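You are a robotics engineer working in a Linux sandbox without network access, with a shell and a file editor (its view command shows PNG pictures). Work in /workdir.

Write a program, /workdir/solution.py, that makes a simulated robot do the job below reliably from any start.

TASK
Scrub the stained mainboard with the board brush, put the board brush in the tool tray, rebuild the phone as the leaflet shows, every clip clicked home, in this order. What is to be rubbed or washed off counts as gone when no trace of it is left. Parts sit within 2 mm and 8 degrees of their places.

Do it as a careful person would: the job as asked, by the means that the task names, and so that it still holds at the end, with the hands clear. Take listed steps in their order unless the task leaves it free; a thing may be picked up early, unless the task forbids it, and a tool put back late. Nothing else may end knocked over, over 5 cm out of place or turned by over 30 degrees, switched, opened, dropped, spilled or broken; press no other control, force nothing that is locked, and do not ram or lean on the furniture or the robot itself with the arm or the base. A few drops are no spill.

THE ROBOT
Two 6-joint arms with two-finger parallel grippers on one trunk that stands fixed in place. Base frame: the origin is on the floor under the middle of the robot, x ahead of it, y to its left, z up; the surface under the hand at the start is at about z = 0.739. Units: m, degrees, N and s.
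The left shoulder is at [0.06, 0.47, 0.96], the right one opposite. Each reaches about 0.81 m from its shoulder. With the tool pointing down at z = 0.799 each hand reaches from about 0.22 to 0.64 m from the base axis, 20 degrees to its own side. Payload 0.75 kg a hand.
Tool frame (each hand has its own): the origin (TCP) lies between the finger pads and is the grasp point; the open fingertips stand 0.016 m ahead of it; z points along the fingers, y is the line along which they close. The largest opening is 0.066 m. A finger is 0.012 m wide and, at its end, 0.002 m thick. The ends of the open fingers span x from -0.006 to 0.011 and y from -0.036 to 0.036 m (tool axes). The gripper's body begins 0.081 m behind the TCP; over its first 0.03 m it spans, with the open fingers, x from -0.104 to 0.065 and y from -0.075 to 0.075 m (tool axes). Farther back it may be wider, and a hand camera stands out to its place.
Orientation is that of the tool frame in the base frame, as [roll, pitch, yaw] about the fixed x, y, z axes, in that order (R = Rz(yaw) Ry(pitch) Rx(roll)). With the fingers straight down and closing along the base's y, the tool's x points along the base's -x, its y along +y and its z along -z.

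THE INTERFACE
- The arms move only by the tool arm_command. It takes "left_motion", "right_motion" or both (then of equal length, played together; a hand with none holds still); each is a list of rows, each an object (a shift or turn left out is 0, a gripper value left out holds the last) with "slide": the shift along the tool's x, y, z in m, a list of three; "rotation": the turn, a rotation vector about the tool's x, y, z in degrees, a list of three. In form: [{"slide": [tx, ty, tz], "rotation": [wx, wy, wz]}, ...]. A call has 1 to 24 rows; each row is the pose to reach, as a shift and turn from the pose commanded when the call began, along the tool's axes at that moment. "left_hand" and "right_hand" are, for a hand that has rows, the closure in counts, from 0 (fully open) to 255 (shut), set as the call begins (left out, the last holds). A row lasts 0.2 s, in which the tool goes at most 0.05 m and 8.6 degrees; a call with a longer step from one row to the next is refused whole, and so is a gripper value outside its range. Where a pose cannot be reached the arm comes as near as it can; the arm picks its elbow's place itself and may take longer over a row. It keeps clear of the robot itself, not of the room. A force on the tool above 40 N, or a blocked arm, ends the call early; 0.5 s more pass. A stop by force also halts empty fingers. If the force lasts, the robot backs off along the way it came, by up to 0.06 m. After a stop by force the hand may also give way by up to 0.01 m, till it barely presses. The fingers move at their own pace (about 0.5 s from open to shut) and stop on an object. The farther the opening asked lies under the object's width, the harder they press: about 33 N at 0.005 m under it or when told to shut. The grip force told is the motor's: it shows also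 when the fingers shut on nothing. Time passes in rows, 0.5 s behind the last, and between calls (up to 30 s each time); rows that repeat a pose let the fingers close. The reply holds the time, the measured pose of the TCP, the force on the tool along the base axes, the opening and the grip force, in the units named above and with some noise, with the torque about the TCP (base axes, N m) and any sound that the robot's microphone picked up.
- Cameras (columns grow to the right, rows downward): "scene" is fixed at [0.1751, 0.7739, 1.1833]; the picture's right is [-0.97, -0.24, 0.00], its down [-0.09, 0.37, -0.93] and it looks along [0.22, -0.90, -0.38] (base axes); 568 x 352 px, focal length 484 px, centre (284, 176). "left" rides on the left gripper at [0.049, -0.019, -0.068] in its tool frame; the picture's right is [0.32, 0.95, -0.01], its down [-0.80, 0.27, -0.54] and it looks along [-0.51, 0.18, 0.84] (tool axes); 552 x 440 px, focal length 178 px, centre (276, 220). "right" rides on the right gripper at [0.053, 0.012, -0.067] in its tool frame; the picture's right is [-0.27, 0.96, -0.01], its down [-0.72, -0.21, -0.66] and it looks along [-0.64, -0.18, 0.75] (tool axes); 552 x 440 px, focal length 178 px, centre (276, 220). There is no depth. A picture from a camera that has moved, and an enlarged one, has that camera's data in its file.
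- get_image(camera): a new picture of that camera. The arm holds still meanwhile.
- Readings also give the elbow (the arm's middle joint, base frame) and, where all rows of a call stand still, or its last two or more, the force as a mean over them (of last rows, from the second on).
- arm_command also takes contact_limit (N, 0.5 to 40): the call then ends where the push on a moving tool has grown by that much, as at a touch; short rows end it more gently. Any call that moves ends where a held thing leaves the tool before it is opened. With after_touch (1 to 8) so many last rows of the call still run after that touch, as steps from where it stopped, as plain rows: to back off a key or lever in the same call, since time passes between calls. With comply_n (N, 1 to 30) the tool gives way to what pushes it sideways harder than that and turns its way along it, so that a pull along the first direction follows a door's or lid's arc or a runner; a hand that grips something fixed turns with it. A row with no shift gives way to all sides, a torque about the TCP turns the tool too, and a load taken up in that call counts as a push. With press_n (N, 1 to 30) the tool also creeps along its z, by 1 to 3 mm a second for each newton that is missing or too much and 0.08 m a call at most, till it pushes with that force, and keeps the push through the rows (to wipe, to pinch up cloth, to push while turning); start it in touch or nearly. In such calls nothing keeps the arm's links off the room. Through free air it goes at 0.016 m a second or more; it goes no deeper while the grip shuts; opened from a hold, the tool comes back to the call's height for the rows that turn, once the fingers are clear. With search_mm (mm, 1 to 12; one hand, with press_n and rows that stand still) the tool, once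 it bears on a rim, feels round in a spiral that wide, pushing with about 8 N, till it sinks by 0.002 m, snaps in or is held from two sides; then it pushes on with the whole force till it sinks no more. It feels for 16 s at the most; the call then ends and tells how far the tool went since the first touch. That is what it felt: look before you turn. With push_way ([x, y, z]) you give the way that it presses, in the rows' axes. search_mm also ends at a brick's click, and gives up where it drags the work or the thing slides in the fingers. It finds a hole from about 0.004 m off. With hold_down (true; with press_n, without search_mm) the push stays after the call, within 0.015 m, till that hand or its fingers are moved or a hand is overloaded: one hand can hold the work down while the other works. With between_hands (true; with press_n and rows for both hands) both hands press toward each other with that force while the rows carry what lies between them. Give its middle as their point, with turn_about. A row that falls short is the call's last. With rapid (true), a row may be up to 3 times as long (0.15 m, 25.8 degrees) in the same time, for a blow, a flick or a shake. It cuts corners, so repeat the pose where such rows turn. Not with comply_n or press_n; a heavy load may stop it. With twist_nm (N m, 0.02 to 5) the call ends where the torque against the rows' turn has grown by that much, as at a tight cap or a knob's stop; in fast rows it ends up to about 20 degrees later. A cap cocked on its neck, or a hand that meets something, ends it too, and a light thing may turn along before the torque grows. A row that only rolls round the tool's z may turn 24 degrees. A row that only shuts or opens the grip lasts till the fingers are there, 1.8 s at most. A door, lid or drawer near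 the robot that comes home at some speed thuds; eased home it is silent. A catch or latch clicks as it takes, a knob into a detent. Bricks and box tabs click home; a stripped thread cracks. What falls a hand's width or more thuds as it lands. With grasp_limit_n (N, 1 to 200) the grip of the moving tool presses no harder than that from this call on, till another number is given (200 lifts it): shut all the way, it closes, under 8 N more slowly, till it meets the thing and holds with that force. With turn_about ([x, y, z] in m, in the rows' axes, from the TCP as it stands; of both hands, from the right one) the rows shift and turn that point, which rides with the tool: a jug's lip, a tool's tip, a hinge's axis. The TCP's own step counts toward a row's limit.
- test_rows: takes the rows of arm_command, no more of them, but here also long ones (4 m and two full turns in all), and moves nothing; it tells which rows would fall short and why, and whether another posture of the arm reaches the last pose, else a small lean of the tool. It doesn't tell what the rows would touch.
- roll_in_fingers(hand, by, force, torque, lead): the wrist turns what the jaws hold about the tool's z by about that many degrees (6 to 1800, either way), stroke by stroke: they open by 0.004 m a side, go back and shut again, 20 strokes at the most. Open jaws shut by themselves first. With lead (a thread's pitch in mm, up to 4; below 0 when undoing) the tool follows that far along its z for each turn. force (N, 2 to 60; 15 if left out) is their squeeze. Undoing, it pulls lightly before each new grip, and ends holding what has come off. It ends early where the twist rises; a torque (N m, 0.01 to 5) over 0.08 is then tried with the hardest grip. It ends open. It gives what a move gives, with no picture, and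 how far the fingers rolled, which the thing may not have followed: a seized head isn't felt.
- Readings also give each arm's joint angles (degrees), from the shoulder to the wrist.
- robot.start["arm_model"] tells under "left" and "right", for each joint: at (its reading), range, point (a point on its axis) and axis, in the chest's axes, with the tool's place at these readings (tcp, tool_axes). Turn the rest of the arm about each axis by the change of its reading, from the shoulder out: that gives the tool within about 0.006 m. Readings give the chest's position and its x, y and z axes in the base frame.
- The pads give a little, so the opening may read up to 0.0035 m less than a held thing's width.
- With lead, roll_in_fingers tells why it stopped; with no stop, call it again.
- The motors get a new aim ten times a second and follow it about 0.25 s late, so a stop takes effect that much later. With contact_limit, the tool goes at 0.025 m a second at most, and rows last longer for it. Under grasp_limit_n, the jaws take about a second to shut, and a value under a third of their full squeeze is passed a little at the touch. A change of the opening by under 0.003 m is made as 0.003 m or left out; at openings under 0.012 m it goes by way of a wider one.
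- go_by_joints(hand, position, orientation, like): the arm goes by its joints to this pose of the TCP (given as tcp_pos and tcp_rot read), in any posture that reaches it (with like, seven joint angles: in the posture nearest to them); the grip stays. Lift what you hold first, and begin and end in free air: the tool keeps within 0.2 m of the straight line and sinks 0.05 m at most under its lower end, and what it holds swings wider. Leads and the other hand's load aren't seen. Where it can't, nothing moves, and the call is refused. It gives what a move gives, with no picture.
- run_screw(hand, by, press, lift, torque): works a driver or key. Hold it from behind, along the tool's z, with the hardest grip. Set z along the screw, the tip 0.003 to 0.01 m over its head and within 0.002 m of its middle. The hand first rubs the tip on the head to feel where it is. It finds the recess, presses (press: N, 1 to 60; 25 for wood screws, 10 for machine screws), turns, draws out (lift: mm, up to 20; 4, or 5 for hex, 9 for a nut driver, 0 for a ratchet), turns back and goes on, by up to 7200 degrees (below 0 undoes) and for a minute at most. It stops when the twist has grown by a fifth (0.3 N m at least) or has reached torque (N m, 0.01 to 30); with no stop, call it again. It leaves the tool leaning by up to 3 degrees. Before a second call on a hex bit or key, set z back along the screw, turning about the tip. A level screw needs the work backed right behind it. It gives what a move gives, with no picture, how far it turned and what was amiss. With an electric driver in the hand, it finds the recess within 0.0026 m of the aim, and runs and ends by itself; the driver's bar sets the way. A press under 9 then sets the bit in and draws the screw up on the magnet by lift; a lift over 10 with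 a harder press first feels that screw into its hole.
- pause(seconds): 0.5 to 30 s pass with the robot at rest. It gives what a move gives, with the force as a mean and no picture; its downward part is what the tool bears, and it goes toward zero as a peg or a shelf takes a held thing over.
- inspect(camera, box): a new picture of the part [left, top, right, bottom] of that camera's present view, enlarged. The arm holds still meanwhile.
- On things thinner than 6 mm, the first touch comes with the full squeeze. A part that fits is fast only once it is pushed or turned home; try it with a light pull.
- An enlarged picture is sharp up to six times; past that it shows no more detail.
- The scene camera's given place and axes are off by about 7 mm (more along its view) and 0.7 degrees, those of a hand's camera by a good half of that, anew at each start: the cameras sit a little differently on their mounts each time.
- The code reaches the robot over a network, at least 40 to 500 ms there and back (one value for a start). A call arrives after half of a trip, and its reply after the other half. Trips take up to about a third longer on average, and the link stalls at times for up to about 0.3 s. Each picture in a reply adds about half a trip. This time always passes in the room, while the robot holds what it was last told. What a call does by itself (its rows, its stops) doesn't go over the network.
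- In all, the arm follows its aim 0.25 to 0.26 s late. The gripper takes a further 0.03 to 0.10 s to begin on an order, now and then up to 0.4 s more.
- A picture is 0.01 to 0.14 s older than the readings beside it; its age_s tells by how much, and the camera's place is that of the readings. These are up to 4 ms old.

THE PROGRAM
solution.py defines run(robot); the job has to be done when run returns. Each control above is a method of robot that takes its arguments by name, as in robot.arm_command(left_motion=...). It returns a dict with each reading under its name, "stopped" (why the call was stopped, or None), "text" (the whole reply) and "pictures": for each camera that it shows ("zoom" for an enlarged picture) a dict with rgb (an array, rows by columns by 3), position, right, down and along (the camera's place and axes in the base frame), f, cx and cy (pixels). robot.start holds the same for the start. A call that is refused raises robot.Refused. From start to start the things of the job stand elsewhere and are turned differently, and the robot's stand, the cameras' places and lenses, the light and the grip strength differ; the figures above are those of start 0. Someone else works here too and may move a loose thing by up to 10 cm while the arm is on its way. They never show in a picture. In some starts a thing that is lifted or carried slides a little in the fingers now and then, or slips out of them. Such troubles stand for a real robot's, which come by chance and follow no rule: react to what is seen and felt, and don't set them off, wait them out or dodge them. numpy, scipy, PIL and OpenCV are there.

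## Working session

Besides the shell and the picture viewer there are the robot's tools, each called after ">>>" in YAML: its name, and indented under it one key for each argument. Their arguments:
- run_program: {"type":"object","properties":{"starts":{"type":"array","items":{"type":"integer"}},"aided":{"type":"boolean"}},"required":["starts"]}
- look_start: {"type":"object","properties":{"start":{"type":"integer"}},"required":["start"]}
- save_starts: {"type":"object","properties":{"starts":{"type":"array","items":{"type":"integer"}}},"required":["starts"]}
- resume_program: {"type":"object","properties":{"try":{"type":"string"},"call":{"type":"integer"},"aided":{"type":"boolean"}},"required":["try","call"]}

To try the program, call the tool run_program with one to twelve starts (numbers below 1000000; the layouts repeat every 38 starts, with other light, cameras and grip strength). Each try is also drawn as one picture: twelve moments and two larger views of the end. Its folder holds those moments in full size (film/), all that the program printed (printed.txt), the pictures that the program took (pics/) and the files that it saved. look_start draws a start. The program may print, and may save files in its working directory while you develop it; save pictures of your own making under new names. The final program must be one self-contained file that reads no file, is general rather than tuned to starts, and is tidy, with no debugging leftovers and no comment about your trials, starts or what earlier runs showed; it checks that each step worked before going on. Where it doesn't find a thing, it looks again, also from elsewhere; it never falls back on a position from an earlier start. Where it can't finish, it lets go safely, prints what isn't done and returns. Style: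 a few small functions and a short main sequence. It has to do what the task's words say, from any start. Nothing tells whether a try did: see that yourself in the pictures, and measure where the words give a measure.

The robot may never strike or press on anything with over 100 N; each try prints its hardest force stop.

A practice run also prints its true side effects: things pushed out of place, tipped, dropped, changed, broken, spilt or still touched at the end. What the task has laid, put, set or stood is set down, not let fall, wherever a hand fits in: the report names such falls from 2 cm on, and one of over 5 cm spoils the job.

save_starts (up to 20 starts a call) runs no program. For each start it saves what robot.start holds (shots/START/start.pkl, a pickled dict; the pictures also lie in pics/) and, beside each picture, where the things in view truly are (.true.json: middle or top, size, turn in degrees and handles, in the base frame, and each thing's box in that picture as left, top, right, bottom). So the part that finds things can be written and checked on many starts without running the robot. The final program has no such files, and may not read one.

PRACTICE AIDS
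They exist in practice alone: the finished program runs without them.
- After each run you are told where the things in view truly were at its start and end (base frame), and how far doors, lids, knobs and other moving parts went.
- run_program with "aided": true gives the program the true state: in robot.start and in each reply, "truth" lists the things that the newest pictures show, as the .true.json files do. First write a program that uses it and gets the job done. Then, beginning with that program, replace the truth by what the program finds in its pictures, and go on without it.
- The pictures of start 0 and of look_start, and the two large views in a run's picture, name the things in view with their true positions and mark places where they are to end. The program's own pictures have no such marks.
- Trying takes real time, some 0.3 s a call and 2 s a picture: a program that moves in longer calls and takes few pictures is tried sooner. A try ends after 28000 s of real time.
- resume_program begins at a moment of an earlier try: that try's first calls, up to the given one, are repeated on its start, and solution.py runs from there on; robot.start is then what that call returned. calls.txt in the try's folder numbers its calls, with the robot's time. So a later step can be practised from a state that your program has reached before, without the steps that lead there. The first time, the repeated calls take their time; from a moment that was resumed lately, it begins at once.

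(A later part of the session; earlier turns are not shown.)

```bash
cd /workdir; cat src/i_job.py x10.py rs.sh mk.sh
```

```text
# ----------------------------------------------------------------- the job

TRIES = 6
MISHAPS = Trouble, ValueError, IndexError, cv2.error     # the last three come of pictures that show too little


def take(bench, item, goals):
    """Get an item that has been located into a hand that can bring it to one of the goals. Gives that carry."""
    for _ in range(10):
        if tilt(item.pose) > 12:
            carry, direct = plan_turn(bench, item, bench.stops(item)), False
        else:
            carry = plan_carry(bench, item, goals)
            if carry.cost > 3:
                carry = plan_carry(bench, item, goals, bench.stops(item))
            direct = carry.goal < len(goals)
        if carry.arm is None:
            raise Trouble(f"no arm can carry the {item.name} to its place")
        DEBUG.say("plan", item.name, carry.arm.side, "direct" if direct else "STOP", np.round(hand_angles(carry.start)),
                  np.round(hand_angles(carry.end)), carry.width, "cost %.1f" % carry.cost)
        bench.use(carry.arm)
        if pick(item, carry) and direct:
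            check_load(carry.arm)
            return carry
        if direct:
            raise Trouble(f"the {item.name} sits askew in the fingers")
        set_down(carry.arm, carry.end, bench.belief.table)
        bench.locate(item)
    raise Trouble(f"the {item.name} does not come to lie the right way")


def recover(bench):
    """After a step that failed: get the working hand empty and into free air."""
    arm = bench.arm
    if arm is None:
        return
    item = arm.load
    if item and arm.opening > 2 and "left the tool" not in str(arm.reply["stopped"]):
        arm.rise(8)
        arm.swing(in_reach(arm, aloft(arm, arm.tool), 30))
        ends = bench.stops(item) @ inv(level(item.place)) @ arm.tool
        cost = effort(bench, ends)[bench.arms.index(arm)]
        for k in np.argsort(cost)[:np.isfinite(cost).sum()]:
            if route(arm, arm.tool, aloft(arm, ends[k])):
                return set_down(arm, ends[k], bench.belief.table)
    if item:
        arm.load = None
        bench.belief.put(item, raised(item.place, bench.belief.table + TRAY - item.foot), np.full(6, 10))
    arm.grip(min(66, arm.opening + 6))
    arm.rise(max(10, bench.belief.table + 60 - arm.tip[2]), pace=8)
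    arm.swing(in_reach(arm, raised(arm.tool, 10), 30))


def persist(bench, step, *arguments):
    """Try a step till it works."""
    for attempt in range(TRIES):
        try:
            if attempt:
                recover(bench)
            return step(bench, *arguments)
        except MISHAPS as trouble:
            DEBUG.trouble(trouble)
            if attempt == TRIES - 1:
                raise


def stains(arm, board, T):
    """Look at the board past the brush from two sides. Gives the points of it that are brown."""
    points = []
    for side in (-30, 30):
        travel(arm, viewpoint(arm, T, apply(board.pose, BOARD_MIDDLE), side))
        if look(arm, board, within=8, hiding=[arm.load]):
            image, shown = top_view(arm.view, inv(arm.eye) @ board.pose @ pose(2.5 * Z), 33, 0.5)
            red, green, blue = cv2.split(np.log(image))
            grid = np.dstack(np.meshgrid(*2 * [np.arange(-33, 33, 0.5)]))
            open_board = np.all([board.shape.label(grid + shift) == 1 for shift in disc(3)[::4]], 0)
            brown = shown & open_board & (green > blue + 0.3) & (abs(red - green - 0.17) < 0.22)
            points.append(grid[cv2.blur(np.float32(brown), (5, 5)) > 0.5])
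    DEBUG.say("stains", [len(p) for p in points])
    if not points:
        raise Trouble(f"the {board.name} is not where it was")
    return np.concatenate(points)


def scrub(bench, board):
    """Brush the board till no stain shows, and lay the brush back."""
    brush = bench.brush
    bench.locate(board)
    middle = apply(board.pose, BOARD_MIDDLE)
    yaw = heading(min((middle - shoulder for shoulder in SHOULDER.values()), key=norm))
    bench.locate(brush)
    carry = take(bench, brush, [pose(middle, yaw * Z) @ inv(BRISTLES)])
    stains(carry.arm, board, carry.end)
    spot, width = BOARD_MIDDLE, 26
    for _ in range(4):
        rub(carry.arm, pose(apply(board.pose, spot), yaw * Z), width)
        left = stains(carry.arm, board, carry.end)
        if not len(left):
            return set_down(carry.arm, carry.start, bench.belief.table)
        spot, width = np.r_[left.mean(0), spot[2]], 14
    raise Trouble(f"the stain does not come off the {board.name}")


def stow(bench, brush):
    """Put the brush in the tool tray."""
    brush.grips, brush.waist = HANDLE_GRIPS, 8
    tray, _ = bench.find_tool_tray()
    bench.locate(brush)
    carry = take(bench, brush, [tray @ pose(y * Y, yaw * Z) for y in (-5, 0, 5) for yaw in (0, 180)])
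    set_down(carry.arm, carry.end, tray[2, 3])
    tray, size = bench.find_tool_tray()
    bench.locate(brush)
    if (abs(apply(inv(tray) @ brush.pose, brush.shape.corners())) > [*size / 2, 8]).any():
        raise Trouble(f"the {brush.name} does not lie in the tool tray")


def lay_finger_on(bench, part):
    """Touch a part in the phone. Gives how much higher it feels than it will be when it is home."""
    arm, T, opening = plan_touch(bench, part)
    aim = tied(T, bench.phone)
    examine(bench.use(arm), bench.phone, T, [part], spare=2)
    height = touch(arm, aim(), opening)
    DEBUG.say("touch", arm.side, arm.tip - apply(aim(), TIP), "height %.2f" % height)
    return height


def settle(bench, part):
    """Slide a part that lies about its seat into it and press it, till it looks right and has clicked or lies low."""
    radius, pressed, slips = part.shape.radius, False, 0
    for attempt in range(9):
        clicked = part.clip and bench.clicks > part.clicks_before
        if clicked and not part.thin:
            return
        error = misfit(bench.arm, bench.phone, part)
        if error is None or slips == 2:
            part.laid = clicked
            raise Trouble(f"the {part.name} is not at its seat")
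        askew = max(norm(error[:2]) / 1.15, norm(error[3:5]) / (2 + 60 / radius), abs(error[5]) / 4)
        if clicked and askew < 1.5 + 0.1 * attempt:
            return
        if askew > 3 + radius / 8:
            break
        height = lay_finger_on(bench, part)
        arm, home = bench.arm, not part.clip and max(askew, height / (0.45 + radius / 100)) < 1 + attempt / 12
        if height < -1.5:
            home, slips = False, slips + 1
        elif not home and (askew > 1 or pressed and (norm(error[:2]) > 0.5 or not part.clip)):
            way = part.pose[:3, :2] @ (np.radians([error[4], -error[3]]) * radius / 2 - error[:2])
            arm.drag(unit(way * [1, 1, 0]) * (norm(error[:2]) + (0 if part.thin and part.clip else 0.7)), -error[5])
            pressed = False
        elif not home:
            press(arm, 30 if part.clip else 20 if part.small else 10)
            pressed = True
        arm.rise(12, pace=5)
        if home:
            return
    part.stuck = not (part.clip and bench.clicks > part.clicks_before)
    raise Trouble(f"the {part.name} does not go home")


def install(bench, part):
    """Put a part in the phone. One that lies about its seat already is only taken out if it is stuck there."""
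    phone = bench.phone
    if part.clicks_before is None:
        part.clicks_before = bench.clicks
    if not part.laid:
        bench.locate(part)
    if part.stuck or not part.laid:
        part.laid = part.stuck = False
        carry = take(bench, part, [phone.pose @ seat for seat in part.seats])
        lay_in(carry.arm, phone, part.seats[carry.goal])
        part.laid = True
    settle(bench, part)
    part.loose = False
    phone.shape = Shape(phone.shape.prisms + moved(part.shape.prisms, part.nearest_seat(inv(phone.pose) @ part.pose)))


def steps(bench):
    """The job, as what each step is called, its function and what that is about."""
    board = next(part for part in bench.parts if "mainboard" in part.name)
    return ([("looking over the bench", Bench.get_bearings), (f"scrubbing the {board.name}", scrub, board),
             (f"putting away the {bench.brush.name}", stow, bench.brush)]
            + [(f"fitting the {part.name}", install, part) for part in bench.parts])


def run(robot):
    bench = Bench(robot)
    to_do = steps(bench)
    try:
        while to_do:
            persist(bench, *to_do[0][1:])
            to_do.pop(0)
        print("The job is done.")
    except (Lost, *MISHAPS) as mishap:
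        print(f"Giving up, as {mishap}. Not done: {', '.join(step[0] for step in to_do)}.")
    with suppress(*MISHAPS):
        persist(bench, recover)
        bench.use(None)

import traceback,glob
def resumed(robot):
    """the checkpoint whose arms stand like the robot's now"""
    for f in sorted(glob.glob('/workdir/runs/%s/ck*.pkl'%RES)):
        if f.endswith('ck%d.pkl'%CALL): return DEBUG.restore(robot,f)
def refresh(b):
    b.belief.lasting=[0,*b.arms[0].slot,*b.arms[1].slot]
    new=phone_parts()
    for p,n in zip(b.parts,new):
        for k,v in n.__dict__.items():
            if k not in ('pose','hand','slot','clutter','misses'): setattr(p,k,v)
def main(robot):
    if robot.start['time_s']>1: b,k0=resumed(robot);refresh(b)
    else: b,k0=Bench(robot),0;b.get_bearings()
    steps=[(scrub,b.parts[5]),(stow,b.brush)]+[(install,p) for p in b.parts]
    for k,(f,p) in list(enumerate(steps))[k0:]:
        DEBUG.checkpoint((b,k),'%d %s cpu %d'%(k,p.name,time.process_time()))
        if k>LAST: return
        try: persist(b,f,p)
        except (Lost,*MISHAPS) as e: say("FAILED",p.name,e);recover(b)
    b.use(None);DEBUG.checkpoint((b,99),'end')
    for p in b.parts: say('END',p.name,*DEBUG.rel(p.name),'want',p.seats[0][:3,3])
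def run(robot):
    try: main(DEBUG.wrap(robot))
    except Exception: say(traceback.format_exc()[-900:])
#!/bin/bash
# rs.sh TRY CALL LAST [extra.py]: build solution.py that resumes from that checkpoint
echo "RES,CALL,LAST='$1',$2,${3:-99}" > /tmp/res.py; /workdir/mk.sh x_common.py /tmp/res.py x10.py $4 $5
#!/bin/bash
# usage: mk.sh experiment.py
cd /workdir; cat src/a_math.py src/b_shapes.py src/c_vision.py src/d_parts.py src/e_arm.py src/f_plan.py src/g_hand.py src/h_bench.py src/i_job.py src/z_debug.py "$@" > solution.py; python3 -c "import solution"
```

```bash
cd /workdir; cat src/c_vision.py
```

```text
# ------------------------------------------------------------------ seeing

def camera_pose(picture):
    T = pose(np.array(picture["position"]) * 1000)
    T[:3, :3] = Rotation.from_matrix(np.stack([picture[axis] for axis in ("right", "down", "along")], 1)).as_matrix()
    return T


class View:
    """Pictures that one camera took without moving. Points are in the camera's axes."""

    def __init__(self):
        self.pictures, self.screens = [], []

    def add(self, picture):
        image = cv2.GaussianBlur(np.float32(picture["rgb"]), (0, 0), 0.7) + 12
        self.pictures.append((picture["f"], np.array([picture["cx"], picture["cy"]]) - 0.5, image))
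        self.pictures.sort(key=lambda p: -p[0])

    def screen_off(self, bodies, keep=False):
        """Leave out what lies behind these convex bodies."""
        self.screens = self.screens if keep else []
        for corners in bodies:
            corners = np.c_[corners[:, :2], corners[:, 2].clip(3)]
            hull = corners[cv2.convexHull(np.float32(corners[:, :2] / corners[:, 2:]), returnPoints=False)[:, 0]]
            self.screens.append(unit(np.cross(np.roll(hull, -1, 0), hull)))

    def flattened(self, plane, half, cell):
        """A view with just a square of a plane in it, as an eye far over it would see that; and this eye's pose."""
        image, shown = top_view(self, plane, half, cell)
        view, far = View(), 1e4
        view.pictures = [(far / cell, np.full(2, (len(image) - 1) / 2), np.where(shown[..., None], image, np.nan)[::-1].copy())]
        return view, plane @ pose(far * Z, 180 * X)

    def clear(self, points, margin=0.5):
        free = points[:, 2] > 10
        for normals in self.screens:
            free &= (points @ normals.T).max(1) > margin
        return free

    def sample(self, points):
        """The colours at rows of points, each row from the sharpest picture that holds it, and its focal length."""
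        rays = points[..., :2] / np.maximum(points[..., 2:], 1)
        colours, focal = np.full(points.shape, 12, np.float32), np.zeros(len(points))
        for f, centre, image in self.pictures:
            pixels = np.float32(rays * f + centre)
            inside = (focal == 0) & ((pixels > 1) & (pixels < np.array(image.shape[1::-1]) - 2)).all((1, 2))
            if inside.any():
                colours[inside], focal[inside] = cv2.remap(image, pixels[inside], None, cv2.INTER_LINEAR), f
        return colours, focal


class Edges:
    """How well the pictures show each edge point of a shape, at steps across the edge."""

    def __init__(self, view, edges, T, reach, step):
        points, ways, change = (part[view.clear(apply(T, edges[0]))] for part in edges)
        seen, along = apply(T, points), ways @ T[:3, :3].T
        across = unit(np.cross(seen, along))
        self.step, self.offsets = step, step * np.arange(-round(reach / step), round(reach / step) + 1)
        line = seen[:, None] + across[:, None] * self.offsets[:, None]
        colours, focal = view.sample(np.concatenate([line + s * along[:, None] for s in (-.3, 0, .3)], 1))
        ok = focal > 0
        colours = colours[ok].reshape(-1, 3, len(self.offsets), 3).mean(1)
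        slope = 3 * gaussian_filter1d(colours, 1.2, axis=1, order=1, mode="nearest")
        self.pixel = seen[ok, 2] / focal[ok]
        contrast = slope / colours * np.maximum(1, self.pixel / step)[:, None, None]
        expected = np.nan_to_num(change[ok])[:, None]
        fitting = np.where(norm(expected, axis=2) > 0.5, (1.5 * (unit(contrast) * unit(expected)).sum(2) + .3).clip(0, 1), 1)
        power = (contrast ** 2).sum(2)
        self.score, self.strength = fitting * power / (power + 0.2 ** 2), fitting * norm(slope, axis=2)
        self.weight = np.where(norm(change[ok], axis=1) < 0.3, 0.3, 1)
        self.points, across = points[ok], across[ok] @ T[:3, :3]
        self.slopes = np.c_[across, np.radians(np.cross(self.points, across))]

    def nearest(self, spread):
        """The offset of the likeliest edge at each point, and its score."""
        m, rows = self.strength, np.arange(len(self.strength))
        peak = np.pad((m[:, 1:-1] > m[:, :-2]) & (m[:, 1:-1] >= m[:, 2:]), ((0, 0), (1, 1)))
        merit = peak * self.score * np.sqrt(m) * np.exp(-0.5 * (self.offsets / spread) ** 2)
        k = merit.argmax(1).clip(1, len(self.offsets) - 2)
        a, b, c = m[rows, k - 1], m[rows, k], m[rows, k + 1]
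        return (self.offsets[k] + self.step * (0.5 * (a - c) / (a - 2 * b + c - 1e-9)).clip(-1, 1),
                (peak * self.score)[rows, k])

    def best_move(self, covariance):
        """A random search, within the prior, for the small motion that puts most points on edges."""
        random, root = np.random.default_rng(0), np.linalg.cholesky(covariance)
        some = np.arange(0, len(self.score), len(self.score) // 300 + 1)
        slopes = self.slopes[some] @ root / self.step
        typical = np.sqrt((slopes ** 2).sum(1).mean())
        best = np.zeros((1, 6))
        for spread in (1.3, 0.6, 0.3, 0.15):
            score = gaussian_filter1d(self.score[some], max(0.5, typical * spread / 5), axis=1) * self.weight[some, None]
            tries = np.r_[best, best[np.arange(1200) % len(best)] + spread * random.normal(size=(1200, 6))]
            k = (tries @ slopes.T + len(self.offsets) / 2).astype(int).clip(0, len(self.offsets) - 1)
            merit = score[np.arange(len(some)), k].mean(1) - 0.002 * (tries ** 2).sum(1)
            best = tries[np.argsort(-merit)[:12]]
        return root @ best[0]


def refine(view, shape, T, prior, move, search):
    """Improve the motion from T to a shape in a view, first searching within a covariance.

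    Gives the share of the edges found, the motion, its information matrix and a narrower covariance to search.
    """
    start = T @ nudge(move)
    visible = shape.edges(inv(start)[:3, 3])
    edges = Edges(view, visible, start, 1, 1)
    if len(edges.pixel) < 12:
        return 0.0, move, np.zeros((6, 6)), None
    fine = max(0.12, np.percentile(edges.pixel, 25))
    spread = edges.slopes.T @ edges.slopes / len(edges.slopes)
    doubt = np.sqrt(np.trace(spread @ search))
    edges = Edges(view, visible, start, 3.5 * doubt + 3 * fine, max(fine, doubt / 12))
    if len(edges.pixel):
        move = as_vector(nudge(move) @ nudge(edges.best_move(search)))
    for reach in (max(6 * fine, doubt / 2), 5 * fine, 4 * fine, 3.5 * fine):
        edges = Edges(view, visible, T @ nudge(move), reach + fine, max(0.7 * fine, reach / 10))
        offset, score = edges.nearest(reach / 1.5)
        noise = np.hypot(0.07, 0.3 * edges.pixel) * np.sqrt(5 / shape.step)
        step = np.zeros(6)
        for _ in range(4):
            found = score / (1 + ((offset - edges.slopes @ step) / (reach / 2)) ** 2) ** 2
            weighted = edges.slopes.T * (found * edges.weight / noise ** 2)
            step = np.linalg.solve(weighted @ edges.slopes + prior, weighted @ offset - prior @ move)
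        move = as_vector(nudge(move) @ nudge(step))
    narrower = inv(prior + spread / (doubt / 4.5) ** 2) if doubt > 0.6 else None
    return found @ edges.weight / max(edges.weight.sum(), 10), move, weighted @ edges.slopes, narrower


def fit(view, shape, T, covariance, hint=None):
    """Match a shape near the pose T, or near a hinted pose that tells its bearing and turn."""
    prior, search, best = inv(covariance), covariance, (-1, np.zeros(6))
    if hint is not None:
        ray, told = unit(inv(T)[:3, :3] @ hint[:3, 3]), np.diag([0, 0, 0, 0, 0, 0.1])
        told[:3, :3] = (np.eye(3) - np.outer(ray, ray)) / shape.step ** 2
        search = inv(prior + told)
        best = -1, search @ told @ as_vector(inv(T) @ hint)
    while search is not None:
        *result, search = refine(view, shape, T, prior, best[1], search)
        best = max(best, result, key=first)
    return best


def top_view(view, plane, half, cell):
    """A square of a plane as seen from straight above, and where the pictures show it."""
    steps = np.arange(-round(half / cell), round(half / cell)) * cell
    steps = (steps[:, None] + cell * np.array([.25, .75])).ravel()
    points = np.float32(plane[:3, 3] + steps[:, None] * plane[:3, 0] + steps[:, None, None] * plane[:3, 1])
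    rays = points[..., :2] / np.maximum(points[..., 2:], 1)
    image, shown = np.ones(points.shape, np.float32), np.zeros(points.shape[:2], bool)
    for f, centre, picture in view.pictures[::-1]:
        pixels = np.float32(rays * f + centre)
        layer = cv2.remap(picture, pixels, None, cv2.INTER_LINEAR, borderValue=np.nan)
        inside = np.isfinite(layer[..., 0])
        if (inside & shown).any():
            layer *= image[inside & shown].mean(0) / layer[inside & shown].mean(0)
        image[inside], shown = layer[inside], shown | inside
    shown &= view.clear(points.reshape(-1, 3), 2).reshape(shown.shape)
    image, shown = (cv2.resize(np.float32(a), None, fx=.5, fy=.5, interpolation=cv2.INTER_AREA) for a in (image, shown))
    return image, cv2.erode(shown, np.ones((5, 5))) > 0.9


def features(image):
    """Per pixel: the direction of the edge there, and its signed steps in brightness and in two colour differences."""
    mix = np.float32([[.58, 1.4, -.8], [.58, 0, 1.6], [.58, -1.4, -.8]])
    tone = np.log(cv2.GaussianBlur(image, (0, 0), 0.6)) @ mix
    gx, gy = cv2.Sobel(tone, -1, 1, 0) / 4, cv2.Sobel(tone, -1, 0, 1) / 4
    scale = 1 / np.sqrt((gx ** 2 + gy ** 2).sum(2, keepdims=True) + 0.3 ** 2)
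    gx, gy = gx * scale, gy * scale
    return np.dstack([(gx ** 2 - gy ** 2).sum(2), 2 * (gx * gy).sum(2), gx, gy])


class Survey:
    """Searches a square of a plane for shapes that lie flat in it."""

    def __init__(self, view, plane, half, cell, background=None):
        self.plane, self.cell = plane, cell
        self.image, self.shown = top_view(view, plane, half, cell)
        self.size = cv2.getOptimalDFTSize(len(self.image))
        self.background = background or min(TRAY_WHITE, 1.3 * np.median(np.append(self.image[self.shown], 100)))
        seen = features(self.image) * self.shown[..., None]
        self.spectra = [self.spectrum(a) for a in (seen, (seen ** 2).sum(2), np.float32(self.shown))]

    def spectrum(self, a):
        return fft.rfft2(a, (self.size, self.size), axes=(0, 1))

    def find(self, shape, yaws, count=1, attitude=np.eye(4)):
        """The best places of a shape, as (likeness, pose before the camera)."""
        drawing = shape.drawing(self.cell, self.background, attitude)
        n, best, turn = len(drawing), -1, 0
        span = len(self.image) - n + 1
        for yaw in yaws:
            turned = cv2.warpAffine(drawing, cv2.getRotationMatrix2D(((n - 1) / 2,) * 2, -float(yaw), 1), (n, n),
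                                    borderMode=cv2.BORDER_REPLICATE)
            model, area = features(turned[..., :3]), cv2.dilate(turned[..., 3], np.ones((7, 7)))
            power = (model ** 2).sum(2)
            products = [a * self.spectrum(b).conj() for a, b in zip(self.spectra, (model, area, power))]
            common, seen, shown = (fft.irfft2(p, (self.size, self.size))[:span, :span]
                                   for p in (products[0].sum(2), *products[1:]))
            likeness = 2 * common / (seen + np.maximum(shown, 0.7 * power.sum()))
            best, turn = np.maximum(best, likeness), np.where(likeness > best, yaw, turn)
        places = []
        for _ in range(count):
            row, column = np.unravel_index(best.argmax(), best.shape)
            x, y = (np.array([column, row]) + (1 - span) / 2) * self.cell
            T = pose([x, y, 0], turn[row, column] * Z) @ attitude
            places.append((best[row, column], self.plane @ T @ pose(-shape.face * Z)))
            best = np.where(np.hypot(*(np.indices(best.shape).T - [row, column]).T) < n / 4, -1, best)
        return places

    def spots(self, count):
        """Places, as poses before the camera, where something small stands out from even ground."""
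        def around(image, ring):
            return np.array([np.roll(image, np.round(shift / self.cell).astype(int), (0, 1)) for shift in ring])
        tone = np.log(self.image)
        ring = around(tone, disc(24)[::2])
        ground = np.median(ring, 0)
        inner, outer = (norm(a - ground, axis=3).clip(0, 0.6) for a in (around(tone, [*disc(3)[2::8], *disc(7)[::4]]), ring))
        rough, line = np.sort(outer, 0)[:12].mean(0), np.minimum(outer[:8], outer[8:]).max(0)
        merit = np.float32((inner.mean(0) - 2 * rough - line / 2) * around(self.shown, disc(20)[::4]).all(0))
        peaks = np.argwhere((merit == cv2.dilate(merit, np.ones((9, 9)))) & (merit > 0.08))
        peaks = peaks[np.argsort(-merit[tuple(peaks.T)])[:count]]
        return [self.plane @ pose([x, y, 0]) for y, x in (peaks + (1 - len(merit)) / 2) * self.cell]


def guesses(thing, view, eye, point, within):
    """For each way that a thing may lie: how like it something near the point looks, and its pose in the room."""
    shape, ray = thing.shape, unit(eye[:3, 3] - point)
    facing = np.degrees(np.arccos(ray[2])) * unit(np.cross(Z, ray))
    flat, square_on = (Survey(view, inv(eye) @ pose(point, turn), shape.radius + 5 * shape.step + within, shape.step)
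                       for turn in (0 * Z, facing))
    found = [(flat if tilt(attitude) % 180 == 0 else square_on).find(shape, yaws, 1, attitude)[0]
             for attitude, yaws in thing.lies()]
    return [(likeness, eye @ T) for likeness, T in found]


def size_noise(T, share):
    """The covariance of a pose before the camera that comes of misjudging a thing's size by this share."""
    ray = np.r_[share * inv(T)[:3, 3], 0, 0, 0]
    return np.outer(ray, ray)


def triangulate(shape, sights, T, depth=2, doubt=(.7, .7, .7, 10, 10, 6)):
    """Fit a shape near the pose T in several sights. Gives the share of its edges found, and its pose."""
    ray = np.r_[depth * unit((inv(T) @ sights[0][1])[:3, 3]), 0, 0, 0]
    P, qualities = np.diag(doubt) ** 2, []
    for view, eye in 2 * sights:
        P = P + 0.4 ** 2 * np.eye(6) + np.outer(ray, ray) * (len(qualities) < 2)
        S = P + size_noise(inv(eye) @ T, 0.016) + 0.3 ** 2 * np.eye(6)
        quality, move, information = fit(view, shape, inv(eye) @ T, S)
        T, P = T @ nudge(P @ np.linalg.solve(S, move)), P - P @ information @ inv(np.eye(6) + S @ information) @ P
        qualities.append(quality)
    return np.prod(qualities[len(sights):]) ** (1 / len(sights)), T


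def off_colour(shape, sights, T):
    """How far the colours that some sights show on a shape at the pose T are from its own."""
    points, misses = np.concatenate(np.linspace(shape.hull, shape.hull.mean(0), 5)[1:]), [[0]]
    for view, eye in sights:
        seen = apply(inv(eye) @ T, points)
        labels, sides, _ = shape.cast((inv(T) @ eye)[:3, 3], points)
        colours, focal = view.sample(seen[:, None])
        own = shape.colours[labels]
        miss, vivid = np.log(colours[:, 0]) - own, np.ptp(own, axis=1)
        light, hue = abs(miss.mean(1) + 0.3 * sides) - 0.7 - vivid / 2, np.ptp(miss, axis=1) - 0.3 - vivid / 2
        misses.append(np.nan_to_num(np.maximum(light, hue).clip(0, 0.5))[(labels > 0) & (focal > 0) & view.clear(seen)])
    return np.median(np.concatenate(misses))


def recognise(thing, sights, point, within):
    """A score for the pose near the point that explains two sights best, and that pose. A sight is a view and its eye."""
    def evidence(result):
        likeness, quality, T = result
        shown, usual = (len(shape.edges(eye)[0]) for eye in ((inv(T) @ sights[0][1])[:3, 3], np.array([20, 30, 150])))
        return likeness + (quality - 0.3) * min(1, shown / usual) - 0.1 * (tilt(T) > 60)

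    shape, eyes, found = thing.shape, np.array([eye[:3, 3] for _, eye in sights]), []
    for pair in zip(*(guesses(thing, *sight, point, within) for sight in sights)):
        rays = [apply(T, shape.face * Z) for _, T in pair] - eyes
        stretch, gap = np.linalg.lstsq(rays.T * [1, -1], eyes[1] - eyes[0], rcond=None)[:2]
        cross = gap.sum() < 2.5 ** 2 and abs(stretch - 1).max() < 0.25
        found += [(likeness, sights[::1 - 2 * k], pose(cross * (stretch[k] - 1) * rays[k]) @ T, 3.5 if cross else 8)
                  for k, (likeness, T) in enumerate(pair)]
    found = sorted(found, key=lambda guess: (tilt(guess[2]) > 1, -guess[0]))[:7]
    likeness, quality, T = max(((guess[0], *triangulate(shape, *guess[1:])) for guess in found), key=evidence)
    if thing.fold == 4:
        quality, T = max((triangulate(shape, sights, T @ spin(yaw * Z)) for yaw in range(0, 90, 15)), key=first)
    DEBUG.guess(thing, likeness, quality, T)
    return likeness + quality - thing.small * off_colour(shape, sights, T), T


class Clutter:
    """Where two sights show edges around a thing, which the fingers had better keep away from."""
    CELL = 0.8

    def __init__(self, thing, sights):
        plane, maps = pose([*thing.middle[:2], thing.foot + 6]), []
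        for view, eye in sights:
            view.screen_off([apply(inv(eye) @ thing.pose, thing.shape.hull)], keep=True)
            image, shown = top_view(view, inv(eye) @ plane, thing.shape.radius + 28, self.CELL)
            maps.append((features(image)[..., 2:] ** 2).sum(2) ** 2 * shown)
        self.frame, self.map = inv(plane) @ thing.pose, cv2.GaussianBlur(np.mean(maps, 0), (0, 0), 2)

    def __call__(self, points):
        cells = (apply(self.frame, points) / self.CELL + len(self.map) / 2).astype(int).clip(0, len(self.map) - 1)
        return self.map[cells[:, 1], cells[:, 0]].mean()


class Thing:
    """Something whose pose is tracked: in the room, or in the tool's axes while a hand holds it.

    fold tells in how many turns about its z it looks the same, roughness how far off its shape can make it seem,
    loose whether it may lie on another face, and seen where it last was before a camera.
    """
    roughness, loose, seen = np.zeros(6), False, None

    def __init__(self, name, shape, fold=1):
        self.name, self.shape, self.fold, self.pose, self.hand, self.slot = name, shape, fold, None, None, None

    @property
    def place(self):
        return self.hand.tool @ self.pose if self.hand else self.pose

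    @property
    def middle(self):
        return apply(self.place, self.shape.face * Z)

    @property
    def foot(self):
        return apply(self.place, self.shape.hull)[:, 2].min()

    def lies(self, coarse=1):
        """Attitudes and turns to search it in: upright; if it is loose, upside down; if also chunky, all between."""
        step, tips = coarse * np.clip(130 / self.shape.radius, 3, 15), self.loose and self.shape.radius < 20
        return ([(spin(lean * X), np.arange(0, 360 / self.fold, step)) for lean in (0, 180)[:1 + tips]]
                + [(spin(lean * X) @ spin(side * Z), np.arange(0, 360, step)) for lean in (28, 55, 90, 125, 152)
                   for side in np.arange(0, 360 / self.fold, 45 * coarse) if tips and self.shape.high[2] > self.shape.radius / 3])


class Belief:
    """A Kalman filter over the arms' errors, the height of the table and the poses of things."""
    # per arm: six joint offsets, three bends under weight, a shift of the shoulder and the camera's seat
    ARM_DOUBT = np.array([.7, 1.5, 2, 2.5, 2.5, 2, .7, 1.2, .4, 2, 2, 2, 2.5, 2.5, 4, .3, .3, .3])
    ARM_DRIFT = np.array([0, 0, 0, .04, .04, .04, 0, 0, 0, .25, .25, .25, 0, 0, 0, 0, 0, 0])
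    READING = np.diag([.1, .1, .1, .04, .04, .04]) ** 2

    def __init__(self, table):
        self.state, self.covariance, self.things = np.array([table], float), np.array([[12.0 ** 2]]), []
        self.lasting = [0]      # what only views of the phone and of the fingers may change

    @property
    def table(self):
        return self.state[0]

    def reserve(self, doubt):
        slot = np.arange(len(self.state), len(self.state) + len(doubt))
        self.state, self.covariance = np.pad(self.state, (0, len(slot))), np.pad(self.covariance, (0, len(slot)))
        self.loosen(slot, doubt)
        return slot

    def loosen(self, slot, doubt):
        self.covariance[slot, slot] += np.square(doubt)

    def put(self, thing, T, doubt, hand=None):
        """Start a thing afresh. In the room, the doubt of its height counts from the table."""
        if thing.slot is None:
            thing.slot = self.reserve(np.zeros(6))
            self.things.append(thing)
        thing.pose, thing.hand, P = T, hand, self.covariance
        P[thing.slot], P[:, thing.slot] = 0, 0
        if hand is None:
            P[thing.slot[:3]] = np.outer(T[2, :3], P[0])
            P[:, thing.slot[:3]] = np.outer(P[:, 0], T[2, :3])
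        self.loosen(thing.slot, doubt)

    def expect(self, arm, thing):
        """The thing's pose before the arm's camera, how that depends on the state, and its covariance."""
        T = inv(arm.mount if thing.hand is arm else arm.eye) @ thing.pose
        H = np.zeros((6, len(self.state)))
        H[:, thing.slot], H[:, arm.slot[12:]] = np.eye(6), -adjoint(inv(T))
        noise = 1e-2 * self.READING
        if thing.hand is not arm:
            from_tool = adjoint(inv(arm.mount @ T))
            H[:, arm.slot[:12]] = -from_tool @ arm.sensitivity()
            noise = from_tool @ self.READING @ from_tool.T
        noise = noise + np.diag(thing.roughness) ** 2 + size_noise(T, 0.001 + 0.28 / thing.shape.radius)
        return T, H, H @ self.covariance @ H.T + noise

    def observe(self, arm, view, thing, least=0.35, hints=(None,)):
        """Match a thing in a view and learn from it if it is there. Gives the share of its edges found, or 0."""
        T, H, S = self.expect(arm, thing)
        quality, move, information = max((fit(view, thing.shape, T, S, hint) for hint in hints), key=first)
        surprise = np.sqrt(move @ inv(S) @ move)
        DEBUG.fit(arm, view, thing, T, S, move, quality, surprise)
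        if quality < least or surprise > 7:
            return 0
        thing.seen = T @ nudge(move)
        self.update(H, S, move, information, self.lasting if isinstance(thing, Item) else [])
        return quality

    def feel(self, arm, thing, higher):
        """Learn from a touch of the fingertips that a thing lies so much higher than it was thought to."""
        H, height = np.zeros((1, len(self.state))), thing.pose[2, 3] + higher
        H[0, thing.slot[:3]], H[0, arm.slot[:12]] = thing.pose[2, :3], -arm.tool[2, :3] @ arm.sensitivity()[:3]
        self.update(H, H @ self.covariance @ H.T + 0.1 ** 2, [higher], np.array([[1e4]]), self.lasting)
        thing.pose[2, 3] = height

    def update(self, H, S, move, information, frozen):
        PH = self.covariance @ H.T
        change, gain = PH @ np.linalg.solve(S, move), PH @ information @ inv(np.eye(len(S)) + S @ information) @ PH.T
        change[frozen] = gain[np.ix_(frozen, frozen)] = 0
        self.covariance -= gain
        self.covariance = (self.covariance + self.covariance.T) / 2 + np.diag(0.02 * change) ** 2
        self.state += change
        for thing in self.things:
            thing.pose = thing.pose @ nudge(change[thing.slot])
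```

```bash
cd /workdir; cat src/z_debug.py x_common.py; cat off.py; ls runs | tail -30; cat sm.sh
```

```text
import pickle, time, re, os
np.set_printoptions(precision=2, suppress=True, linewidth=200)


def draw_fit(view, shape, T, T0=None, size=300, label=''):
    P = shape.edges(inv(T)[:3, 3])[0]
    C = apply(T, P); P = P[view.clear(C)]; C = apply(T, P)
    best = None
    for f, c, im in view.pictures:
        u = C[:, :2] / C[:, 2:] * f + c
        ok = ((u > 0) & (u < im.shape[1::-1])).all(1)
        if best is None or ok.sum() * f > best[0]: best = (ok.sum() * f, f, c, im, u[ok])
    _, f, c, im, u = best
    lo, hi = (u.min(0), u.max(0)) if len(u) else (np.zeros(2), np.array(im.shape[1::-1]))
    w = min(max((hi - lo).max() * 1.15 + 40, 60), 552); k = size / w; o = (lo + hi) / 2 - w / 2
    out = cv2.warpAffine(np.uint8(255 * ((im[..., ::-1] - 12).clip(0, 255) / 255) ** .75), np.c_[np.eye(2) * k, -o * k], (size, size), flags=cv2.INTER_CUBIC)
    for TT, col, st in ((T0, (0, 0, 255), 4), (T, (0, 255, 0), 1)):
        if TT is None: continue
        C = apply(TT, P[::st])
        for x, y in np.round((C[:, :2] / C[:, 2:] * f + c - o) * k).astype(int):
            if 0 <= x < size and 0 <= y < size: out[y, x] = col
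    cv2.putText(out, label, (2, 11), 0, .38, (0, 0, 0), 3); cv2.putText(out, label, (2, 11), 0, .38, (0, 255, 255), 1)
    return out


class DEBUG:
    n = 0; npic = 0; calls = 0; log = None; txt = None

    @classmethod
    def keep(c, *a):
        if c.log is None: c.log = open('log.pkl', 'wb')
        pickle.dump(a, c.log); c.log.flush()

    @classmethod
    def say(c, *a):
        if c.txt is None: c.txt = open('log.txt', 'w')
        print('[%d %ds]' % (c.calls, getattr(c, 'time', 0)), *a, file=c.txt, flush=True)

    @classmethod
    def trouble(c, t):
        import traceback
        c.say('TROUBLE', t if isinstance(t, Trouble) else traceback.format_exc()[-700:])

    @classmethod
    def picture(c, arm, p):
        c.npic += 1
        arm.view.ids = getattr(arm.view, 'ids', []) + [c.npic]
        c.keep('pic', c.npic, p['f'], p['cx'], p['cy'], cv2.imencode('.jpg', p['rgb'][..., ::-1], [cv2.IMWRITE_JPEG_QUALITY, 95])[1], arm.side, arm.q, arm.eye, arm.mount, arm.opening, arm.belief.table, arm.belief.state[arm.slot])

    @classmethod
    def fit(c, arm, view, thing, T, S, move, quality, surprise):
        c.n += 1
        c.say('  fit', c.n, 'pic', c.npic, arm.side[0], thing.name, 'held' if thing.hand else '', 'q %.2f s %.1f' % (quality, surprise), move, 'sd', np.sqrt(np.diag(S)))
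        im = draw_fit(view, thing.shape, T @ nudge(move), T, label='%d %s q%.2f s%.1f' % (c.n, thing.name, quality, surprise))
        c.keep('fit', c.n, thing.name, view.ids, view.screens, T, S, move, quality, surprise, cv2.imencode('.png', im)[1], arm.side, arm.q, bool(thing.hand))

    @classmethod
    def guess(c, thing, likeness, qualities, T):
        c.guesses = getattr(c, 'guesses', [])[-20:] + [(round(float(likeness), 2), np.array(qualities), round(tilt(T)), T[:3, 3])]

    @classmethod
    def scan(c, scan, arm):
        c.keep('scan', c.calls, arm.view.ids, arm.view.screens, arm.eye, scan.plane, scan.half)

    @classmethod
    def room(c, image, room):
        im = np.uint8((image[..., ::-1] - 12).clip(0, 255)); im[room == 0, 1] //= 2; im[room > 25, 0] = 255
        cv2.imwrite('room%d.png' % c.calls, im.transpose(1, 0, 2)[::-1, ::-1])

    @classmethod
    def tpose(c, n):
        t = c.truth[n]; return pose(np.r_[t['centre'][:2], t['foot_top_z'][0]] * 1000, t['yaw'] * Z)

    @classmethod
    def rel(c, n):
        if n not in c.truth: return ()
        return np.round(as_vector(inv(c.tpose('phone frame')) @ c.tpose(n))[[0, 1, 2, 5]], 1), 'tilt', c.truth[n]['tilt']

    @classmethod
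    def inspected(c, bench, item, point, height, score, T, sights):
        c.n += 1; t = c.truth.get(item.name)
        c.say('INSPECT', c.n, item.name, 'h%d' % height, 'score %.2f' % score, 'like', c.guesses[-1][0], np.round(T[:3, 3] - bench.belief.table * Z, 1), 'off %.0f' % norm((T[:3, 3] - point)[:2]), 'tilt %.0f yaw %.0f' % (tilt(T), heading(T[:, 0])),
              *(('true', np.round(np.array(t['centre'][:2]) * 1000), t['tilt'], t['yaw']) if t else ()))
        im = np.hstack([draw_fit(v, item.shape, inv(e) @ T, None, 150, '%d %s %.2f' % (c.n, item.name[:12], score)) for v, e in sights])
        c.keep('fit', c.n, item.name, [v.ids for v, e in sights], [v.screens for v, e in sights], [e for v, e in sights], point, T, score, 0, cv2.imencode('.png', np.vstack([im, 0 * im]))[1], bench.arm.side, bench.arm.q, 'inspect')

    @classmethod
    def misfit(c, arm, part, seat, sights, quality, T, colour=0):
        c.n += 1
        c.say('MISFIT', c.n, part.name, 'q %.2f c %.2f' % (quality, colour), np.round(as_vector(inv(pose(seat[:3, 3])) @ T @ inv(seat) @ pose(seat[:3, 3])), 1), *c.rel(part.name))
        im = [draw_fit(v, part.shape, inv(e) @ T, inv(e) @ seat, 150, '%d %s %.2f' % (c.n, part.name[:12], quality)) for v, e in sights]
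        im = np.vstack([np.hstack(im[:2]), np.hstack([im[2], 0 * im[2]])])
        c.keep('fit', c.n, part.name, [v.ids for v, e in sights], [v.screens for v, e in sights], [e for v, e in sights], seat, T, quality, 0, cv2.imencode('.png', im)[1], arm.side, arm.q, 'misfit')

    @classmethod
    def move(c, arm):
        r = arm.reply
        c.keep('move', c.calls, arm.side, arm.command, arm.q, arm.force, arm.tool, r['time_s'], r[arm.side + '_moment'], arm.opening, arm.squeeze); c.time = r['time_s']
        extra = [l for l in r['text'].split('\n') if not re.match(r'(time_s|left_|right_|chest|stops so far|left joints allow|right joints allow)', l) and l.strip()]
        if r['stopped'] or extra: c.say('  TEXT', extra)

    @classmethod
    def steer(c, arm, attempt, miss, n):
        if attempt == 0: c.trail = []
        u = spin(heading(arm.tip - SHOULDER[arm.side]) * Z)[:3, :3]
        e = np.r_[miss[:3 * n].reshape(-1, 3).mean(0) @ u, miss[3 * n:] @ u]
        c.trail.append((e, arm.q.copy(), arm.command.copy()))

    @classmethod
    def steered(c, arm):
        c.keep('steer', c.calls, c.trail)
        c.say('  steer', len(c.trail) - 1, 'from', c.trail[0][0], 'to', c.trail[-1][0], 'q', np.round(arm.q))

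    @classmethod
    def wrap(c, robot):
        class W:
            start = robot.start; Refused = robot.Refused
            def __getattr__(s, name):
                def f(**k):
                    r = getattr(robot, name)(**k); c.calls += 1
                    if 'truth' in r: c.truth.update({t['name']: t for t in r['truth']})
                    return r
                return f
        c.truth = {t['name']: t for t in robot.start.get('truth', [])}
        return W()

    @classmethod
    def checkpoint(c, state, label):
        def enc(o, seen):
            if type(o).__name__ == 'W': return ('robot',)
            if isinstance(o, Shape): return ('shape', o.prisms)
            if isinstance(o, View): return ('view', [(f, m, np.float16(i)) for f, m, i in o.pictures if f > 5000])
            if isinstance(o, (list, tuple)): return ('list' if isinstance(o, list) else 'tuple', [enc(x, seen) for x in o])
            if isinstance(o, dict): return ('dict', [(enc(k, seen), enc(x, seen)) for k, x in o.items() if k not in ('pictures', 'truth')])
            if type(o).__name__ in globals() and hasattr(o, '__dict__'):
                if id(o) in seen: return ('ref', id(o))
                seen.add(id(o)); return ('obj', id(o), type(o).__name__, enc(o.__dict__, seen))
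            return ('val', o)
        pickle.dump((enc(state, set()), c.calls, c.n, c.npic, c.truth), open('ck%d.pkl' % c.calls, 'wb'))
        c.say('CHECKPOINT', label)

    @classmethod
    def restore(c, robot, path):
        objs = {}
        def dec(e):
            k = e[0]
            if k == 'robot': return robot
            if k == 'shape': return Shape(e[1])
            if k == 'view':
                v = View(); v.pictures = [(f, m, np.float32(i)) for f, m, i in (e[1] if len(e) > 1 else [])]; return v
            if k in ('list', 'tuple'): return (list if k == 'list' else tuple)([dec(x) for x in e[1]])
            if k == 'dict': return {dec(a): dec(b) for a, b in e[1]}
            if k == 'ref': return objs[e[1]]
            if k == 'obj':
                o = objs[e[1]] = object.__new__(globals()[e[2]]); o.__dict__.update(dec(e[3])); return o
            return e[1]
        e, c.calls, c.n, c.npic, c.truth = pickle.load(open(path, 'rb'))
        return dec(e)

say=DEBUG.say
def tpose(n):
    t=DEBUG.truth[n];return pose(np.r_[t['centre'][:2],t['foot_top_z'][0]]*1000,t['yaw']*Z)
def rel(n):
    t=DEBUG.truth[n];return np.round(as_vector(inv(tpose('phone frame'))@tpose(n))[[0,1,2,5]],1),'tilt',t['tilt'],'h',round(1000*(t['foot_top_z'][1]-t['foot_top_z'][0]))
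"""offline helpers: rebuild views from a run's log"""
from solution import *
import lg
def views(run):
    L=lg.load(run);P={l[1]:l for l in L if l[0]=='pic'};Fs={l[1]:l for l in L if l[0]=='fit'}
    return L,P,Fs
def mkview(P,ids,screens=()):
    v=View()
    for i in ids: p=P[i];v.add(dict(f=p[2],cx=p[3],cy=p[4],rgb=cv2.imdecode(p[5],1)[...,::-1]))
    v.screens=list(screens);v.ids=ids;return v
import glob
def bench(run):
    """the bench after the survey, with its scans' pictures, and the truth"""
    L,P,Fs=views(run);sc=[l for l in L if l[0]=='scans'][0]
    b=DEBUG.restore(None,sorted(glob.glob(lg.rundir(run)+'/ck*.pkl'),key=lambda f:int(f.split('ck')[-1][:-4]))[0])[0]
    return b,P,sc[1],sc[2]
def eye_of(b,p):
    A=[a for a in b.arms if a.side==p[6]][0];return A.pose_at(p[7])@A.mount
def true_pose(b,truth,n):
    def tp(t): return pose(np.r_[(t.get('centre') or t['top'])[:2],t['foot_top_z'][0] if 'foot_top_z' in t else t['top'][2]-.004]*1000,t['yaw']*Z)
    return level(b.phone.pose)@inv(tp(truth['phone frame']))@tp(truth[n])
def ck(run,k):
    for f in sorted(glob.glob(lg.rundir(run)+'/ck*.pkl'),key=lambda f:int(f.split('ck')[-1][:-4])):
        b,kk=DEBUG.restore(None,f)
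        if kk==k: return b
036_start36
037_start2
037_start35
037_start36
037_start6
038_start35
039_start38
039_start39
039_start40
039_start41
039_start42
039_start44
039_start45
039_start46
039_start48
039_start52
039_start54
039_start73
040_start112
040_start76
040_start77
040_start79
040_start80
040_start81
040_start86
040_start87
040_start89
040_start90
040_start96
040_start97
#!/bin/bash
# sm.sh RUNprefix [pattern]: short summary
for d in /workdir/runs/$1*; do echo "== ${d##*/}"; grep -h "${2:-CHECKP\|TROUBLE\|MISFIT\|OFFSET\|height\|Error\|Lost\|pop}" $d/log.txt | sed 's/  */ /g; s/CHECKPOINT/CK/; s/\[ /[/g; s/ \]/]/g; s/\. / /g; s/ camera//; s/stained //' | cut -c1-${W:-130}; done
```

```bash
cd /workdir; cp -r src src_ctx11; W=95 ./sm.sh 040 "TROUBLE\|FAILED" | sed 's/TROUBLE/T/; s/the //g' | awk '{ $1=""; print }' | uniq -c | cut -c6-90 | head -150
```

```text
 1  040_start112
 1  919s] T fingers missed wide
 1  1044s] T wide left tool
 1  1276s] T stopped in row 3 (left hand): held thing left tool; commanded
 1  2279s] T stopped in row 3 (left hand): held thing left tool; commanded
 1  2313s] T stopped in row 3 (left hand): held thing left tool; commanded
 1  2348s] T fingers missed board shield
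 1  2645s] T no arm can carry back cover to its place
 1  2666s] T no arm can carry back cover to its place
 1  2687s] T no arm can carry back cover to its place
 1  2707s] T no arm can carry back cover to its place
 1  2728s] T no arm can carry back cover to its place
 1  2748s] T no arm can carry back cover to its place
 1  2748s] FAILED back cover no arm can carry back cover to its place
 1  2812s] T fingers missed bezel
 1  3218s] FAILED bezel camera bezel is nowhere to be seen
 1  040_start76
 1  429s] T fingers missed selfie
 1  1533s] T charging board does not come away freely
 1  1596s] T stopped in row 3 (left hand): held thing left tool; commanded
 1  2492s] FAILED fingerprint sensor fingerprint sensor is nowhere to be seen
 1  2553s] T stopped in row 19 (right hand): held thing left tool; commande
 1  3024s] T back cover does not go home
 1  040_start77
 1  455s] T stopped in row 9 (left hand): held thing left tool; commanded po
 1  973s] FAILED selfie selfie camera is nowhere to be seen
 1  1257s] T wide is not where it was
 1  1665s] T mainboard is not to be seen in fingers
 1  2798s] T fingerprint sensor does not go home
 1  2830s] T stopped in row 4 (right hand): held thing left tool; commanded
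 1  3065s] T back cover is not to be seen in fingers
 1  3114s] T back cover is not where it was
 1  3179s] T back cover is not to be seen in fingers
 1  3256s] T back cover is not to be seen in fingers
 1  3325s] T back cover is not to be seen in fingers
 1  3365s] T fingers missed back cover
 1  3365s] FAILED back cover fingers missed back cover
 1  3427s] T phone frame is not where it was
 1  3477s] T stopped in row 21 (right hand): held thing left tool; commande
 1  3518s] T phone frame is not where it was
 1  3571s] T stopped in row 22 (left hand): held thing left tool; commanded
 1  3635s] T fingers missed bezel
 1  4118s] FAILED bezel camera bezel is nowhere to be seen
 1  040_start79
 1  932s] FAILED board brush board brush is nowhere to be seen
 1  3230s] T no arm can carry link ribbon to its place
 1  3260s] T no arm can carry link ribbon to its place
 1  3284s] T no arm can carry link ribbon to its place
 1  3308s] T no arm can carry link ribbon to its place
 1  3332s] T no arm can carry link ribbon to its place
 1  3356s] T no arm can carry link ribbon to its place
 1  3356s] FAILED link ribbon no arm can carry link ribbon to its place
 1  3509s] T board shield is not to be seen in fingers
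 1  3600s] T board shield is not to be seen in fingers
 1  3650s] T fingers missed board shield
 1  3701s] T stopped in row 1 (left hand): held thing left tool; commanded
 1  3752s] T stopped in row 3 (left hand): held thing left tool; commanded
 1  4239s] T back cover is not to be seen in fingers
 1  040_start80
 1  2897s] T fingers missed board shield
 1  3049s] T board shield is not to be seen in fingers
 1  3131s] T board shield is not to be seen in fingers
 1  3535s] T fingers missed back cover
 1  3555s] T no arm can carry back cover to its place
 1  3581s] T no arm can carry back cover to its place
 1  3678s] T no arm can carry back cover to its place
 1  3702s] T no arm can carry back cover to its place
 1  3726s] T no arm can carry back cover to its place
 1  3726s] FAILED back cover no arm can carry back cover to its place
 1  4356s] T bezel does not go home
 1  4720s] T bezel does not go home
 1  4746s] T bezel is not where it was
 1  5017s] T bezel does not go home
 1  5413s] T bezel is not at its seat
 1  5592s] T bezel does not go home
 1  5592s] FAILED bezel camera bezel does not go home
 1  040_start81
 1  672s] T selfie is not at its seat
 1  914s] T fingers missed coin motor
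 1  954s] T stopped in row 3 (left hand): held thing left tool; commanded po
 1  1025s] T stopped in row 1 (left hand): held thing left tool; commanded p
 1  1055s] T no arm can carry coin motor to its place
 1  1082s] T no arm can carry coin motor to its place
 1  1753s] FAILED coin motor coin motor is nowhere to be seen
 1  1920s] T stopped in row 1 (left hand): force on tool passed its limit at 40
 1  2022s] T no arm can carry earpiece to its place
 1  2586s] FAILED earpiece earpiece is nowhere to be seen
 1  4852s] T board shield is not to be seen in fingers
 1  4892s] T stopped in row 3 (right hand): held thing left tool; commanded
 1  4924s] T fingers missed board shield
 1  5018s] T stopped in row 3 (right hand): held thing left tool; commanded
 1  5049s] T fingers missed board shield
 1  5476s] T stopped in row 3 (right hand): held thing left tool; commanded
 1  5541s] T stopped in row 3 (right hand): held thing left tool; commanded
 1  5606s] T fingers missed back cover
 1  5744s] T stopped in row 1 (right hand): held thing left tool; commanded
 1  5865s] T back cover is not to be seen in fingers
 1  5936s] T back cover is not to be seen in fingers
 1  5936s] FAILED back cover back cover is not to be seen in fingers
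 1  6453s] T bezel does not go home
 1  6952s] T bezel does not go home
 1  7441s] T bezel does not go home
 1  7913s] T bezel does not go home
 1  8158s] T stopped in row 2 (right hand): force on tool passed its limit at 4
 1  8582s] T bezel does not go home
 1  8582s] FAILED bezel camera bezel does not go home
 1  040_start86
 1  493s] T stopped in row 11 (left hand): held thing left tool; commanded p
 1  554s] T stopped in row 4 (left hand): held thing left tool; commanded po
 1  746s] T fingers missed coin motor
 1  1286s] FAILED coin motor coin motor is nowhere to be seen
 1  1796s] T wide is not at its seat
 1  1858s] T fingers missed wide
 1  1909s] T fingers missed wide
 1  1968s] T stopped in row 6 (right hand): held thing left tool; commanded
 1  4051s] T bezel does not go home
 1  4456s] T bezel does not go home
 1  4842s] T bezel does not go home
 1  5225s] T bezel does not go home
 1  5632s] T bezel does not go home
 1  6030s] T bezel does not go home
 1  6030s] FAILED bezel camera bezel does not go home
 1  040_start87
 1  454s] T stopped in row 3 (left hand): held thing left tool; commanded po
 1  912s] FAILED board brush board brush is nowhere to be seen
 1  2510s] T no arm can carry link ribbon to its place
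 1  2531s] T no arm can carry link ribbon to its place
 1  2553s] T no arm can carry link ribbon to its place
 1  2575s] T no arm can carry link ribbon to its place
 1  2596s] T no arm can carry link ribbon to its place
 1  2618s] T no arm can carry link ribbon to its place
 1  2618s] FAILED link ribbon no arm can carry link ribbon to its place
 1  3077s] T back cover is not to be seen in fingers
 1  3120s] T back cover is not where it was
 1  3239s] T back cover is not to be seen in fingers
 1  3339s] T back cover is not to be seen in fingers
 1  3686s] T bezel is not at its seat
 1  3709s] T bezel is not at its seat
 1  3732s] T bezel is not at its seat
 1  3755s] T bezel is not at its seat
 1  3778s] T bezel is not at its seat
 1  3801s] T bezel is not at its seat
 1  3801s] FAILED bezel camera bezel is not at its seat
 1  040_start89
 1  769s] FAILED board brush board brush is nowhere to be seen
 1  1514s] T stopped in row 3 (right hand): held thing left tool; commanded
 1  2002s] T wide does not go home
 1  2668s] T fingers missed charging board
 1  2759s] T charging board is not where it was
 1  3452s] T fingers missed fingerprint sensor
```

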